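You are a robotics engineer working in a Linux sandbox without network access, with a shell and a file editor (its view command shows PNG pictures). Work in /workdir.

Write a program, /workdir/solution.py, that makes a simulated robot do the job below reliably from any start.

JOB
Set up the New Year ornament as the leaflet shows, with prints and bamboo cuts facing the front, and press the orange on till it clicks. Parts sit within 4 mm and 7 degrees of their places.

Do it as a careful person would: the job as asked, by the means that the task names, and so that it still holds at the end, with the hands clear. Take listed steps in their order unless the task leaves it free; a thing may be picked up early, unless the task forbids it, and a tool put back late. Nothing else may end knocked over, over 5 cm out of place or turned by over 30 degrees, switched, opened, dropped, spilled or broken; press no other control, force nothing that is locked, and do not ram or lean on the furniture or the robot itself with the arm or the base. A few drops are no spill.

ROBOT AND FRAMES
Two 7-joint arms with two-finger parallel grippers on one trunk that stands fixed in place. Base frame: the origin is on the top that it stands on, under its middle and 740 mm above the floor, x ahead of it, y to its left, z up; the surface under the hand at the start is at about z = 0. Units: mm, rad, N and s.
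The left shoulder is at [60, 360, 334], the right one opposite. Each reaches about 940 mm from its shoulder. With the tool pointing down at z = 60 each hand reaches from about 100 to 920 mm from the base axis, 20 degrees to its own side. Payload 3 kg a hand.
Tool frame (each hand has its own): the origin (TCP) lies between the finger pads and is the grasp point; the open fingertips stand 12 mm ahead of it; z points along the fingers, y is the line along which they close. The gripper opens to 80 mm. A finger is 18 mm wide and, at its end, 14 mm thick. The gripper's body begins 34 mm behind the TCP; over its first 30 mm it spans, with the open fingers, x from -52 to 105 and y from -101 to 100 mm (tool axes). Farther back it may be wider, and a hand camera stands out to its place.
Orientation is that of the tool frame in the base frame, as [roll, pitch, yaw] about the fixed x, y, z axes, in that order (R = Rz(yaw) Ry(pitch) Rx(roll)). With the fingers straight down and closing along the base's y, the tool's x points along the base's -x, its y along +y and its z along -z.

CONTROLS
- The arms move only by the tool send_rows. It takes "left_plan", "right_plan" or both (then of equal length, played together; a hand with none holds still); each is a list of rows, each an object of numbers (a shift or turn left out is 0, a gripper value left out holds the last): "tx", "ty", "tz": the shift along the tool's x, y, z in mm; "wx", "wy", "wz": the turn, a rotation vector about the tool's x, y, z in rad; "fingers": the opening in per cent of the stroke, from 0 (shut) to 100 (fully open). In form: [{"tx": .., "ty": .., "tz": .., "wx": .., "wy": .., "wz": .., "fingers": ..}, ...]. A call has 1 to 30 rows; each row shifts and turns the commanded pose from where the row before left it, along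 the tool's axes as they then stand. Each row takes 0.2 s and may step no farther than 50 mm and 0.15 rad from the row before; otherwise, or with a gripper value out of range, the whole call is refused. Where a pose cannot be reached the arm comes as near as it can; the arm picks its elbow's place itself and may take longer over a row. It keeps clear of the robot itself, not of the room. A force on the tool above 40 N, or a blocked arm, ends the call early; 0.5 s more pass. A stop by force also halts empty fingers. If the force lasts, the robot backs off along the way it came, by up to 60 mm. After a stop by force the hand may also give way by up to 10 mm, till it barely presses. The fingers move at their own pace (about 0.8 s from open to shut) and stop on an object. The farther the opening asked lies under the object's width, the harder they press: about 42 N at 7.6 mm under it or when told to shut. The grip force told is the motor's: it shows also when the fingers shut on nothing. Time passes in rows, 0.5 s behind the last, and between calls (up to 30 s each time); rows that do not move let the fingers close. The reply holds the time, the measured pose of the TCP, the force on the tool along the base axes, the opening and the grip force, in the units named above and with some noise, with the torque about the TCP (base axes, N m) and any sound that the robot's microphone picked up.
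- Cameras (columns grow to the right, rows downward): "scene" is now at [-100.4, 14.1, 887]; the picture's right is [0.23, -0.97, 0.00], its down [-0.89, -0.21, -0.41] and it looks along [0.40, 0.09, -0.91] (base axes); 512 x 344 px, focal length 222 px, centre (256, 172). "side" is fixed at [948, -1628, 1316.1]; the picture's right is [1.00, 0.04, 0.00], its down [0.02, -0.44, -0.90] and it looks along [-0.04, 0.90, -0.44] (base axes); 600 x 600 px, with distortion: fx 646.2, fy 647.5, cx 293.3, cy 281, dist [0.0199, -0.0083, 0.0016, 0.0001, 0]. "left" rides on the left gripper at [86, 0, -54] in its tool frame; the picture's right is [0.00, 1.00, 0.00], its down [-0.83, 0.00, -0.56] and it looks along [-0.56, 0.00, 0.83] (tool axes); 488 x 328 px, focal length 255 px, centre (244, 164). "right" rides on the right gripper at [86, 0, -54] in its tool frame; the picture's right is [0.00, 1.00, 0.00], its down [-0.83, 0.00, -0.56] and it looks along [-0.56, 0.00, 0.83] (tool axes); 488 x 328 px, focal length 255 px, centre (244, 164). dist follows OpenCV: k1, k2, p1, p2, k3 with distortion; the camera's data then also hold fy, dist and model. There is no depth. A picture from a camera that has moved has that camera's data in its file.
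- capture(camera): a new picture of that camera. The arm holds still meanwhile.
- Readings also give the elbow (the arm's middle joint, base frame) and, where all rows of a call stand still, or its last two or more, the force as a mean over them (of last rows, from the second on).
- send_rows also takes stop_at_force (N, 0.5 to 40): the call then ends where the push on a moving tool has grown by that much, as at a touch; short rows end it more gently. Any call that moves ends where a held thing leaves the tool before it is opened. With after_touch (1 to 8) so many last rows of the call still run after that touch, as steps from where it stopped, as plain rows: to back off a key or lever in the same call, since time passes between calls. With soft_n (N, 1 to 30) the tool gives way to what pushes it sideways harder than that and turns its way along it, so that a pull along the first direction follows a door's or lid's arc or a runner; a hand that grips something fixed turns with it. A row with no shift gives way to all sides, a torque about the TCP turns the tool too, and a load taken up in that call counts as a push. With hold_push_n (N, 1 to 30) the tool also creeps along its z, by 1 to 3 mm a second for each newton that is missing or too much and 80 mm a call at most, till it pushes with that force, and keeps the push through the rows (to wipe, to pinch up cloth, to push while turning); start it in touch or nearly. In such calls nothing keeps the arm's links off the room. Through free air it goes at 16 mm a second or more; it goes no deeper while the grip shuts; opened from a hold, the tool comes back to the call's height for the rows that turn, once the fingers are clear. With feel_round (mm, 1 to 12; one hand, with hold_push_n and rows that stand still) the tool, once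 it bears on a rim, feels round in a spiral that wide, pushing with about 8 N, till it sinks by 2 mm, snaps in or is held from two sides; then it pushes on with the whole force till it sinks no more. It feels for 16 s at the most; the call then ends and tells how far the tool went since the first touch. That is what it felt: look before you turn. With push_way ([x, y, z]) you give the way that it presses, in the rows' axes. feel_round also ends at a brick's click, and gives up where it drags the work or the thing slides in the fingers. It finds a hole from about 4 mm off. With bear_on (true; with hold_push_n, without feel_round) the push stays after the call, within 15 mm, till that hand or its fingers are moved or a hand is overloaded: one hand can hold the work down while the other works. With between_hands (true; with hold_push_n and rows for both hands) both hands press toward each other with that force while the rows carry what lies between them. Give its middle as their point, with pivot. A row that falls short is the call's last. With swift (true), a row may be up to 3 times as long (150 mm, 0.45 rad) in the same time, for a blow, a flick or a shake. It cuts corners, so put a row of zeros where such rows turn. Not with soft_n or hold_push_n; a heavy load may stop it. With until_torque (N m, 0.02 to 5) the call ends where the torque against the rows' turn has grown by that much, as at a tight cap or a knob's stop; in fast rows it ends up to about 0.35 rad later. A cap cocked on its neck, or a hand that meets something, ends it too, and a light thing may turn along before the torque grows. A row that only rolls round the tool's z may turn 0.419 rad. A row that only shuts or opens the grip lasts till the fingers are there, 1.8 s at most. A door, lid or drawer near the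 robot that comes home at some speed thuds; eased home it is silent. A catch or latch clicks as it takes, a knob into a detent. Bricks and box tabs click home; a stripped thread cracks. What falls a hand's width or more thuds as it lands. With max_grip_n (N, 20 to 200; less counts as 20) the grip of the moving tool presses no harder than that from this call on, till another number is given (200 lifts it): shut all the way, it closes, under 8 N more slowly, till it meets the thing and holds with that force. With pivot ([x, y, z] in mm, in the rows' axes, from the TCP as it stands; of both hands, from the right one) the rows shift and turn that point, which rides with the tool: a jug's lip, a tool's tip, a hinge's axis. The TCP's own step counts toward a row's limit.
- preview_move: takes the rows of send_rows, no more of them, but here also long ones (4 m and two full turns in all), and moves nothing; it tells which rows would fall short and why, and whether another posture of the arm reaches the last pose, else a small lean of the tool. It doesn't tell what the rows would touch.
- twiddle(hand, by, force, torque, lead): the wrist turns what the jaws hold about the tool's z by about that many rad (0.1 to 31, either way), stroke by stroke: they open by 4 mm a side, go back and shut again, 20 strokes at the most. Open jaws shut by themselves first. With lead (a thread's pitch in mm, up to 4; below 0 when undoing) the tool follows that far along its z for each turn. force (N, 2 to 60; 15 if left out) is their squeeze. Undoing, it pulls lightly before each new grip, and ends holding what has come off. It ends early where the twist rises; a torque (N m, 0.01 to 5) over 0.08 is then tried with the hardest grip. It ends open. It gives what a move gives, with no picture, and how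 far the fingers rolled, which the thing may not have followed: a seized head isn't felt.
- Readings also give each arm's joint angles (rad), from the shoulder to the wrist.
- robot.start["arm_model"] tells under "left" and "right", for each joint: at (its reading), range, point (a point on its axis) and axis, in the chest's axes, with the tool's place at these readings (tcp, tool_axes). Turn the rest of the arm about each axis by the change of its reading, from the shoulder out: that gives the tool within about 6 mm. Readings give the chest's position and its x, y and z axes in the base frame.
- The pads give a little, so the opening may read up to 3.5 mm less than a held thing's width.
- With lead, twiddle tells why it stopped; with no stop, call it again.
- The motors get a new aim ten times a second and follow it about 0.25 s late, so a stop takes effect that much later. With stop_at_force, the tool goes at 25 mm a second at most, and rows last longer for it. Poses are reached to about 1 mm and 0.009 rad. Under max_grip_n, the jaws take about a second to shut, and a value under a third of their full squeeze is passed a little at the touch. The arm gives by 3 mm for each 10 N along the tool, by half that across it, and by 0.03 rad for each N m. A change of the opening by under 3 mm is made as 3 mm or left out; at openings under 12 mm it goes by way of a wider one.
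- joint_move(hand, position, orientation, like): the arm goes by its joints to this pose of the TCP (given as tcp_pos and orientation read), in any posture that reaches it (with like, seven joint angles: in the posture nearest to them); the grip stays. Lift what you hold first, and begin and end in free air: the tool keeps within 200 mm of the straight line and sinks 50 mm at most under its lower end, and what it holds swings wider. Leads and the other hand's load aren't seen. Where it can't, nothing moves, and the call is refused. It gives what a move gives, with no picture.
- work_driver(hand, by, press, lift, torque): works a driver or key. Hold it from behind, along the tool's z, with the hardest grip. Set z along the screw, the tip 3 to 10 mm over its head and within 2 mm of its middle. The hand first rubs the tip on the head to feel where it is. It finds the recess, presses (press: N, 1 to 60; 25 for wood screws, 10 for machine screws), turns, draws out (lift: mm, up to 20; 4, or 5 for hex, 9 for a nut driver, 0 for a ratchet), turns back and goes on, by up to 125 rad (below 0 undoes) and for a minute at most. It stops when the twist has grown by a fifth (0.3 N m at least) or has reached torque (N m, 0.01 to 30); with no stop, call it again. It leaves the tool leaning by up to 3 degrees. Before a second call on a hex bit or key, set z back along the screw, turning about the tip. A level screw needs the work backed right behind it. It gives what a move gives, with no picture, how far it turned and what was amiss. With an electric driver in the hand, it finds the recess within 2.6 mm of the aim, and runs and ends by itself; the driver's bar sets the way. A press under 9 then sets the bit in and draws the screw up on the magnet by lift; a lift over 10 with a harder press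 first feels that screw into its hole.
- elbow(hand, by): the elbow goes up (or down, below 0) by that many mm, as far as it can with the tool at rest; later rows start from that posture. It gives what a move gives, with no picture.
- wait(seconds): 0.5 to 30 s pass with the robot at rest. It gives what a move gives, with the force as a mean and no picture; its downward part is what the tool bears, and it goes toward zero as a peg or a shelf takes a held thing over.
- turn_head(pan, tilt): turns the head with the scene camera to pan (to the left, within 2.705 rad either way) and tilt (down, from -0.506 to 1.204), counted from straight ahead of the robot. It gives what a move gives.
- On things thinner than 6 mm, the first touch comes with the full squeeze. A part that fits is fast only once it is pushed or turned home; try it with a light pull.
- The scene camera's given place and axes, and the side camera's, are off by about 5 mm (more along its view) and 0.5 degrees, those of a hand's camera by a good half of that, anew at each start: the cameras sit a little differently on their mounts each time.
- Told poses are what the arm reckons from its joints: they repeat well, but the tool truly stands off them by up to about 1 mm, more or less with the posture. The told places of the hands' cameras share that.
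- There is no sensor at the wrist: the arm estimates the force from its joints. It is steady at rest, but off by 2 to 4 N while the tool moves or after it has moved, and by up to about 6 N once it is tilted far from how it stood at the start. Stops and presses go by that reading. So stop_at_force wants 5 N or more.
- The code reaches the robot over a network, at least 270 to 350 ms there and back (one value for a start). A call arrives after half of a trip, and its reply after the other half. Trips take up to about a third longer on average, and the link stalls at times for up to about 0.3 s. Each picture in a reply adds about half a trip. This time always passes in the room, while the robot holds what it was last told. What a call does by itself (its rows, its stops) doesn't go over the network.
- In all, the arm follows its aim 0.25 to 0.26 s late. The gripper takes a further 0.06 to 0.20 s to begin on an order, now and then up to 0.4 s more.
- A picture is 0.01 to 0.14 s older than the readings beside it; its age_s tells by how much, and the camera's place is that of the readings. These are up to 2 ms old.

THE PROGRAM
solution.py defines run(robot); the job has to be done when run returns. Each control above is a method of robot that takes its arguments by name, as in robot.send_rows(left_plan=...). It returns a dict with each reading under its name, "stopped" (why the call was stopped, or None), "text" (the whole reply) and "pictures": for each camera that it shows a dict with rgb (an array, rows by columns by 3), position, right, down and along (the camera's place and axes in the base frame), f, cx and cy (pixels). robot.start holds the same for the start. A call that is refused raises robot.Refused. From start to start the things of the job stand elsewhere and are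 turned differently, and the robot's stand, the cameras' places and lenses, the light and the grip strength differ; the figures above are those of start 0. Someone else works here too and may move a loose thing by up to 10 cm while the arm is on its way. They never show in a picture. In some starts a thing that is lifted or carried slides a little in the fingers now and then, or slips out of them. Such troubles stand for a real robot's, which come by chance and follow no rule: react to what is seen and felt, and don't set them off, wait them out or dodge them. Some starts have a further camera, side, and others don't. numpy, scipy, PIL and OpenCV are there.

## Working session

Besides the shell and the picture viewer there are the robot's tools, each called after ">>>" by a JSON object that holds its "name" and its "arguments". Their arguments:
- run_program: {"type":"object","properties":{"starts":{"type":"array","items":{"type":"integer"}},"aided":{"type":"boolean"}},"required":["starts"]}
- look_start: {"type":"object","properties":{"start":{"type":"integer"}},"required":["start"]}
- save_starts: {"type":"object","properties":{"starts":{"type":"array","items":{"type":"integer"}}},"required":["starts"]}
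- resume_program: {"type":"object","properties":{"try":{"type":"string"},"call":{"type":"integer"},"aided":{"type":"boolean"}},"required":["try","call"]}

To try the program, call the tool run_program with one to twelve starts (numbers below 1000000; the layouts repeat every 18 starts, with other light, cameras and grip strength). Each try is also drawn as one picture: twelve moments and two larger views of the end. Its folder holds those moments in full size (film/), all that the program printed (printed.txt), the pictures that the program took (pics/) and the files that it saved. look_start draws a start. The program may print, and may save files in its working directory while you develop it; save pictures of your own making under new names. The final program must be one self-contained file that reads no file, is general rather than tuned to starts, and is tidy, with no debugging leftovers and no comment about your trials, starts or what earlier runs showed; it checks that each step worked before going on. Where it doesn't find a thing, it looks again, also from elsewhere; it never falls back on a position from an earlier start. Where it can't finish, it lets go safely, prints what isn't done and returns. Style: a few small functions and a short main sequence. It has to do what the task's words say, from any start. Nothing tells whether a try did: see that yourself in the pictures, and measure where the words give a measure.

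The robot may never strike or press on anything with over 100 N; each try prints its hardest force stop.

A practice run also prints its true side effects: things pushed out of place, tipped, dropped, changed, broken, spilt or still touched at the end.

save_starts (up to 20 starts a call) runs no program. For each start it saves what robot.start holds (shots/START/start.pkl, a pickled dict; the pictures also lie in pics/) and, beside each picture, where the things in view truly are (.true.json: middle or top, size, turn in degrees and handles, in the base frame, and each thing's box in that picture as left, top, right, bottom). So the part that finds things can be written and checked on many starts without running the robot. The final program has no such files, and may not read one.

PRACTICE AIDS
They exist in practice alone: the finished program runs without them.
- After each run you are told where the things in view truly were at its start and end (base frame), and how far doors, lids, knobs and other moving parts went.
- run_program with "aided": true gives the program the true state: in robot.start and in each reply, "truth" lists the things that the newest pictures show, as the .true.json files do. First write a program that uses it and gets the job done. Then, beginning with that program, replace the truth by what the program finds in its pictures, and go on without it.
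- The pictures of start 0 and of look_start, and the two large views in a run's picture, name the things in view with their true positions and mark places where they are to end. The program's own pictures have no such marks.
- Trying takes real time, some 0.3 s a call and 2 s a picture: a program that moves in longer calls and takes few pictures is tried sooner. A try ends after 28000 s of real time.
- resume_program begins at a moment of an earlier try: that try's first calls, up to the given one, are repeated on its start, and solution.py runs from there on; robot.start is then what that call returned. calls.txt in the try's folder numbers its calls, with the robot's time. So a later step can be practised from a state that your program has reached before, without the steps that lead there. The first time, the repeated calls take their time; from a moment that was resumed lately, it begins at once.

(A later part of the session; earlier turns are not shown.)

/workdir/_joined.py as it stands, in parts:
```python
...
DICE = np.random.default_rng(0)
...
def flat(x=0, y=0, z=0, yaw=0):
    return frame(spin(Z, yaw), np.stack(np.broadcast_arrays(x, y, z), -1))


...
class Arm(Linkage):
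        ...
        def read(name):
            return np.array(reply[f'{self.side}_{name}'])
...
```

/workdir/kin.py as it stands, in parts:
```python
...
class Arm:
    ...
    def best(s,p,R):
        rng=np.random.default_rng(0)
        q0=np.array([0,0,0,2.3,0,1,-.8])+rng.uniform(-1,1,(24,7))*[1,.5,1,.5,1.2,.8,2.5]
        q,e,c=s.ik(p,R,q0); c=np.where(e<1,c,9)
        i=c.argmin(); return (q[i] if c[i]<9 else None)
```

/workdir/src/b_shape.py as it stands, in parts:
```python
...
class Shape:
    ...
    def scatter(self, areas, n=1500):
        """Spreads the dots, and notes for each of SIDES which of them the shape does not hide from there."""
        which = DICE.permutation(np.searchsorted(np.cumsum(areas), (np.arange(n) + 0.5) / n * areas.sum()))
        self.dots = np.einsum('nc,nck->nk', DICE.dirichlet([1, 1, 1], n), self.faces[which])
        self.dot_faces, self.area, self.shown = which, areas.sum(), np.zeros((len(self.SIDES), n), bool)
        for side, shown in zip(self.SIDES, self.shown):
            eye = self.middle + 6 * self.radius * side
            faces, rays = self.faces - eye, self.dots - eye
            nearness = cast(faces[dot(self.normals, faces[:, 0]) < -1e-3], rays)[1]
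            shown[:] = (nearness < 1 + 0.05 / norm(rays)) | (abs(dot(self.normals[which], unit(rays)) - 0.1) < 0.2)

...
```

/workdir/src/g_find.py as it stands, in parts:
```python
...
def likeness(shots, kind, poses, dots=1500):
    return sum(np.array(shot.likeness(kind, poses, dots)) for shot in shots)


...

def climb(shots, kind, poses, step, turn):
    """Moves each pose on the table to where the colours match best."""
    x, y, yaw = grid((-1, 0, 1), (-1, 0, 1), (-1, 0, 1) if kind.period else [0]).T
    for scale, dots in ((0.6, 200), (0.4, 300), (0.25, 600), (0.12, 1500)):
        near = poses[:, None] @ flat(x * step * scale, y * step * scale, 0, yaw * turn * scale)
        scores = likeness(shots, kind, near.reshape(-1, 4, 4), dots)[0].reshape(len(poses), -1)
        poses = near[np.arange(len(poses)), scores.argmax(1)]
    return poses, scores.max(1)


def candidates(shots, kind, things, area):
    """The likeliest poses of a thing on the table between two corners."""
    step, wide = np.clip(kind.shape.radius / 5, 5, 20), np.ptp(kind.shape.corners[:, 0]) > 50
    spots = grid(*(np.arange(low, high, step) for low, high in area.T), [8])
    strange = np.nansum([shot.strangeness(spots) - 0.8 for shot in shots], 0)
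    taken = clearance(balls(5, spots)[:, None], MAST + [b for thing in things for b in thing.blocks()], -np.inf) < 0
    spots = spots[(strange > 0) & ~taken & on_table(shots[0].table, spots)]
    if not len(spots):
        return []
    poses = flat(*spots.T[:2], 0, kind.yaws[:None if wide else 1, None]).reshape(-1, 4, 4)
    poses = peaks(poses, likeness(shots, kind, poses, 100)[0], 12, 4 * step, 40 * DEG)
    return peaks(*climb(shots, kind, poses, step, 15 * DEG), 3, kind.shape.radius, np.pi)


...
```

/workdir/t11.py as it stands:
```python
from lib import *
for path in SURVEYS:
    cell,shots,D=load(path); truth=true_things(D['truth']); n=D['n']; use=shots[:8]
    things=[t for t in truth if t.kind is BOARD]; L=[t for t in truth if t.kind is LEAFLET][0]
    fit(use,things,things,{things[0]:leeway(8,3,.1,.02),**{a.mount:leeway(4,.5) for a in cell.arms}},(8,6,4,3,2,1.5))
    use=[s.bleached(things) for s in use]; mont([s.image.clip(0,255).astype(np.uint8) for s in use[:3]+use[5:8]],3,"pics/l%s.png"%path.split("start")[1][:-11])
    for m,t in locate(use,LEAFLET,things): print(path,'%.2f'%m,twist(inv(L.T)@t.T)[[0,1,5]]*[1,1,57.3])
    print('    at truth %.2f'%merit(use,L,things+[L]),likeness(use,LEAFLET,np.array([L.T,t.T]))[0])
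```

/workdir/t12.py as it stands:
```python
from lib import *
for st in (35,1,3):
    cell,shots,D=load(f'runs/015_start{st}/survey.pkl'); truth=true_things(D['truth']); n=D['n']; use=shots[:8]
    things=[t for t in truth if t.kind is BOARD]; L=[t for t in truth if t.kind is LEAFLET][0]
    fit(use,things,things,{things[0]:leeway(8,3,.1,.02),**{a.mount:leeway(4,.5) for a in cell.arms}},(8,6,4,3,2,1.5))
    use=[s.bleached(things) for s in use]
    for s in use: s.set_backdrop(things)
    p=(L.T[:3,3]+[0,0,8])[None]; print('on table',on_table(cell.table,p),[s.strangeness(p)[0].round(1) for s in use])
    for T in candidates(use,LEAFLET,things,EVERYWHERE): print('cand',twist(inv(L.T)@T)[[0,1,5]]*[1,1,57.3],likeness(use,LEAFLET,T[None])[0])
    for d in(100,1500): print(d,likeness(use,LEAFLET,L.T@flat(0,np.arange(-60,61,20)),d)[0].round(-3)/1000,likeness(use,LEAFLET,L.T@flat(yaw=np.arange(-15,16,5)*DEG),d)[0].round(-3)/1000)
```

```bash
cd /workdir && python - <<'EOF'
p='/workdir/src/b_shape.py'; s=open(p).read()
old=s[s.index("        which = DICE.permutation"):s.index("        self.dot_faces, self.area")]
new='''        a, b, c = np.outer([0.8191725, 0.6710436, 0.5497005], np.arange(n) + 0.5) % 1
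        which = np.searchsorted(np.cumsum(areas), a * areas.sum())
        self.dots = np.einsum('cn,nck->nk', [1 - b ** 0.5, b ** 0.5 * c, b ** 0.5 * (1 - c)], self.faces[which])
'''
s=s.replace(old,new).replace('"""Spreads the dots, and','"""Spreads the dots evenly, and'); open(p,'w').write(s)
p='/workdir/src/g_find.py'; s=open(p).read()
old=s[s.index("def climb"):s.index("def candidates")]
new='''def climb(shots, kind, poses, step, turn):
    """Moves each pose on the table to where the colours match best."""
    moves = np.vstack([np.zeros(3), np.eye(3), -np.eye(3)]) * [step, step, turn * (kind.period > 0)]
    poses, scores = poses.copy(), np.zeros(len(poses))
    for scale, dots in ((0.6, 500), (0.3, 1000), (0.12, 1500)):
        x, y, yaw = moves.T * scale
        moving = np.arange(len(poses))
        for _ in range(8):
            near = poses[moving, None] @ flat(x, y, 0, yaw)
            found = likeness(shots, kind, near.reshape(-1, 4, 4), dots)[0].reshape(len(near), -1)
            poses[moving], scores[moving] = near[np.arange(len(near)), found.argmax(1)], found.max(1)
            moving = moving[found.argmax(1) > 0]
            if not len(moving):
                break
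    return poses, scores


'''
s=s.replace(old,new).replace("poses, 100)[0], 12,","poses, 60 + int(kind.shape.radius))[0], 10,")
open(p,'w').write(s)
EOF
python t11.py > o1.txt & (grep -v bleached t11.py > t12.py; python t12.py > o2.txt); wait; cat o1.txt; echo; cat o2.txt
```

```text
/workdir/runs/014_start0/survey.pkl 0.57 [ 0.16 -1.05  0.36]
    at truth 0.67 [337778.5  338509.66]
/workdir/runs/015_start1/survey.pkl 0.52 [-75.99 -21.2  -20.58]
    at truth 0.82 [90741.65 94062.57]
/workdir/runs/015_start14/survey.pkl 0.53 [ 0.03 -0.17 -0.31]
    at truth 0.49 [138314.32 137527.08]
/workdir/runs/015_start2/survey.pkl 0.63 [-0.34  0.32 -0.42]
    at truth 0.76 [367952.71 365248.18]
/workdir/runs/015_start3/survey.pkl 0.82 [-0.29 -1.22 -0.02]
    at truth 0.84 [262716.61 261004.04]
/workdir/runs/015_start35/survey.pkl 0.78 [ 1.89 -1.05  0.18]
    at truth 0.69 [278925.46 277390.02]
/workdir/runs/015_start5/survey.pkl 0.59 [ 1.46 -1.2  -3.7 ]
    at truth 0.60 [490009.68 500319.93]
/workdir/runs/015_start53/survey.pkl 0.64 [ 1.27 -0.55  0.28]
    at truth 0.62 [289293.6  289759.96]
/workdir/runs/015_start54/survey.pkl 0.53 [ 0.62 -1.41  0.45]
    at truth 0.53 [344290.34 347561.38]

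/workdir/runs/014_start0/survey.pkl 0.68 [-0.82 -0.19  0.41]
    at truth 0.66 [139595.86 136915.73]
/workdir/runs/015_start1/survey.pkl 0.18 [-125.24   12.61  -30.64]
/workdir/runs/015_start1/survey.pkl -0.68 [-475.78 -684.09   32.02]
    at truth 0.42 [ 14181.66 -35839.41]
/workdir/runs/015_start14/survey.pkl 0.37 [-1.16  0.65 -0.25]
/workdir/runs/015_start14/survey.pkl 0.06 [-421.42 -528.97   45.43]
/workdir/runs/015_start14/survey.pkl 0.53 [-394.06   64.94  -10.79]
    at truth 0.43 [35816.68 -3814.61]
/workdir/runs/015_start2/survey.pkl 0.68 [ 0.32 11.07 -1.22]
    at truth 0.60 [142501.61 117782.47]
/workdir/runs/015_start3/survey.pkl 0.62 [-1.44  0.76  0.54]
    at truth 0.56 [98195.37 95712.69]
/workdir/runs/015_start35/survey.pkl 0.56 [0.43 0.34 0.24]
    at truth 0.56 [106373.34 104887.34]
/workdir/runs/015_start5/survey.pkl 0.59 [-0.43  2.34  0.47]
/workdir/runs/015_start5/survey.pkl 0.43 [-265.74  140.86  -37.52]
    at truth 0.66 [177639.09  31983.25]
/workdir/runs/015_start53/survey.pkl 0.61 [0.17 0.3  0.32]
/workdir/runs/015_start53/survey.pkl -0.06 [-330.79   -3.92    1.24]
    at truth 0.56 [ 98433.47 -22656.06]
/workdir/runs/015_start54/survey.pkl 0.59 [-0.03  2.59 -0.61]
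    at truth 0.48 [155072.23 160489.83]
```

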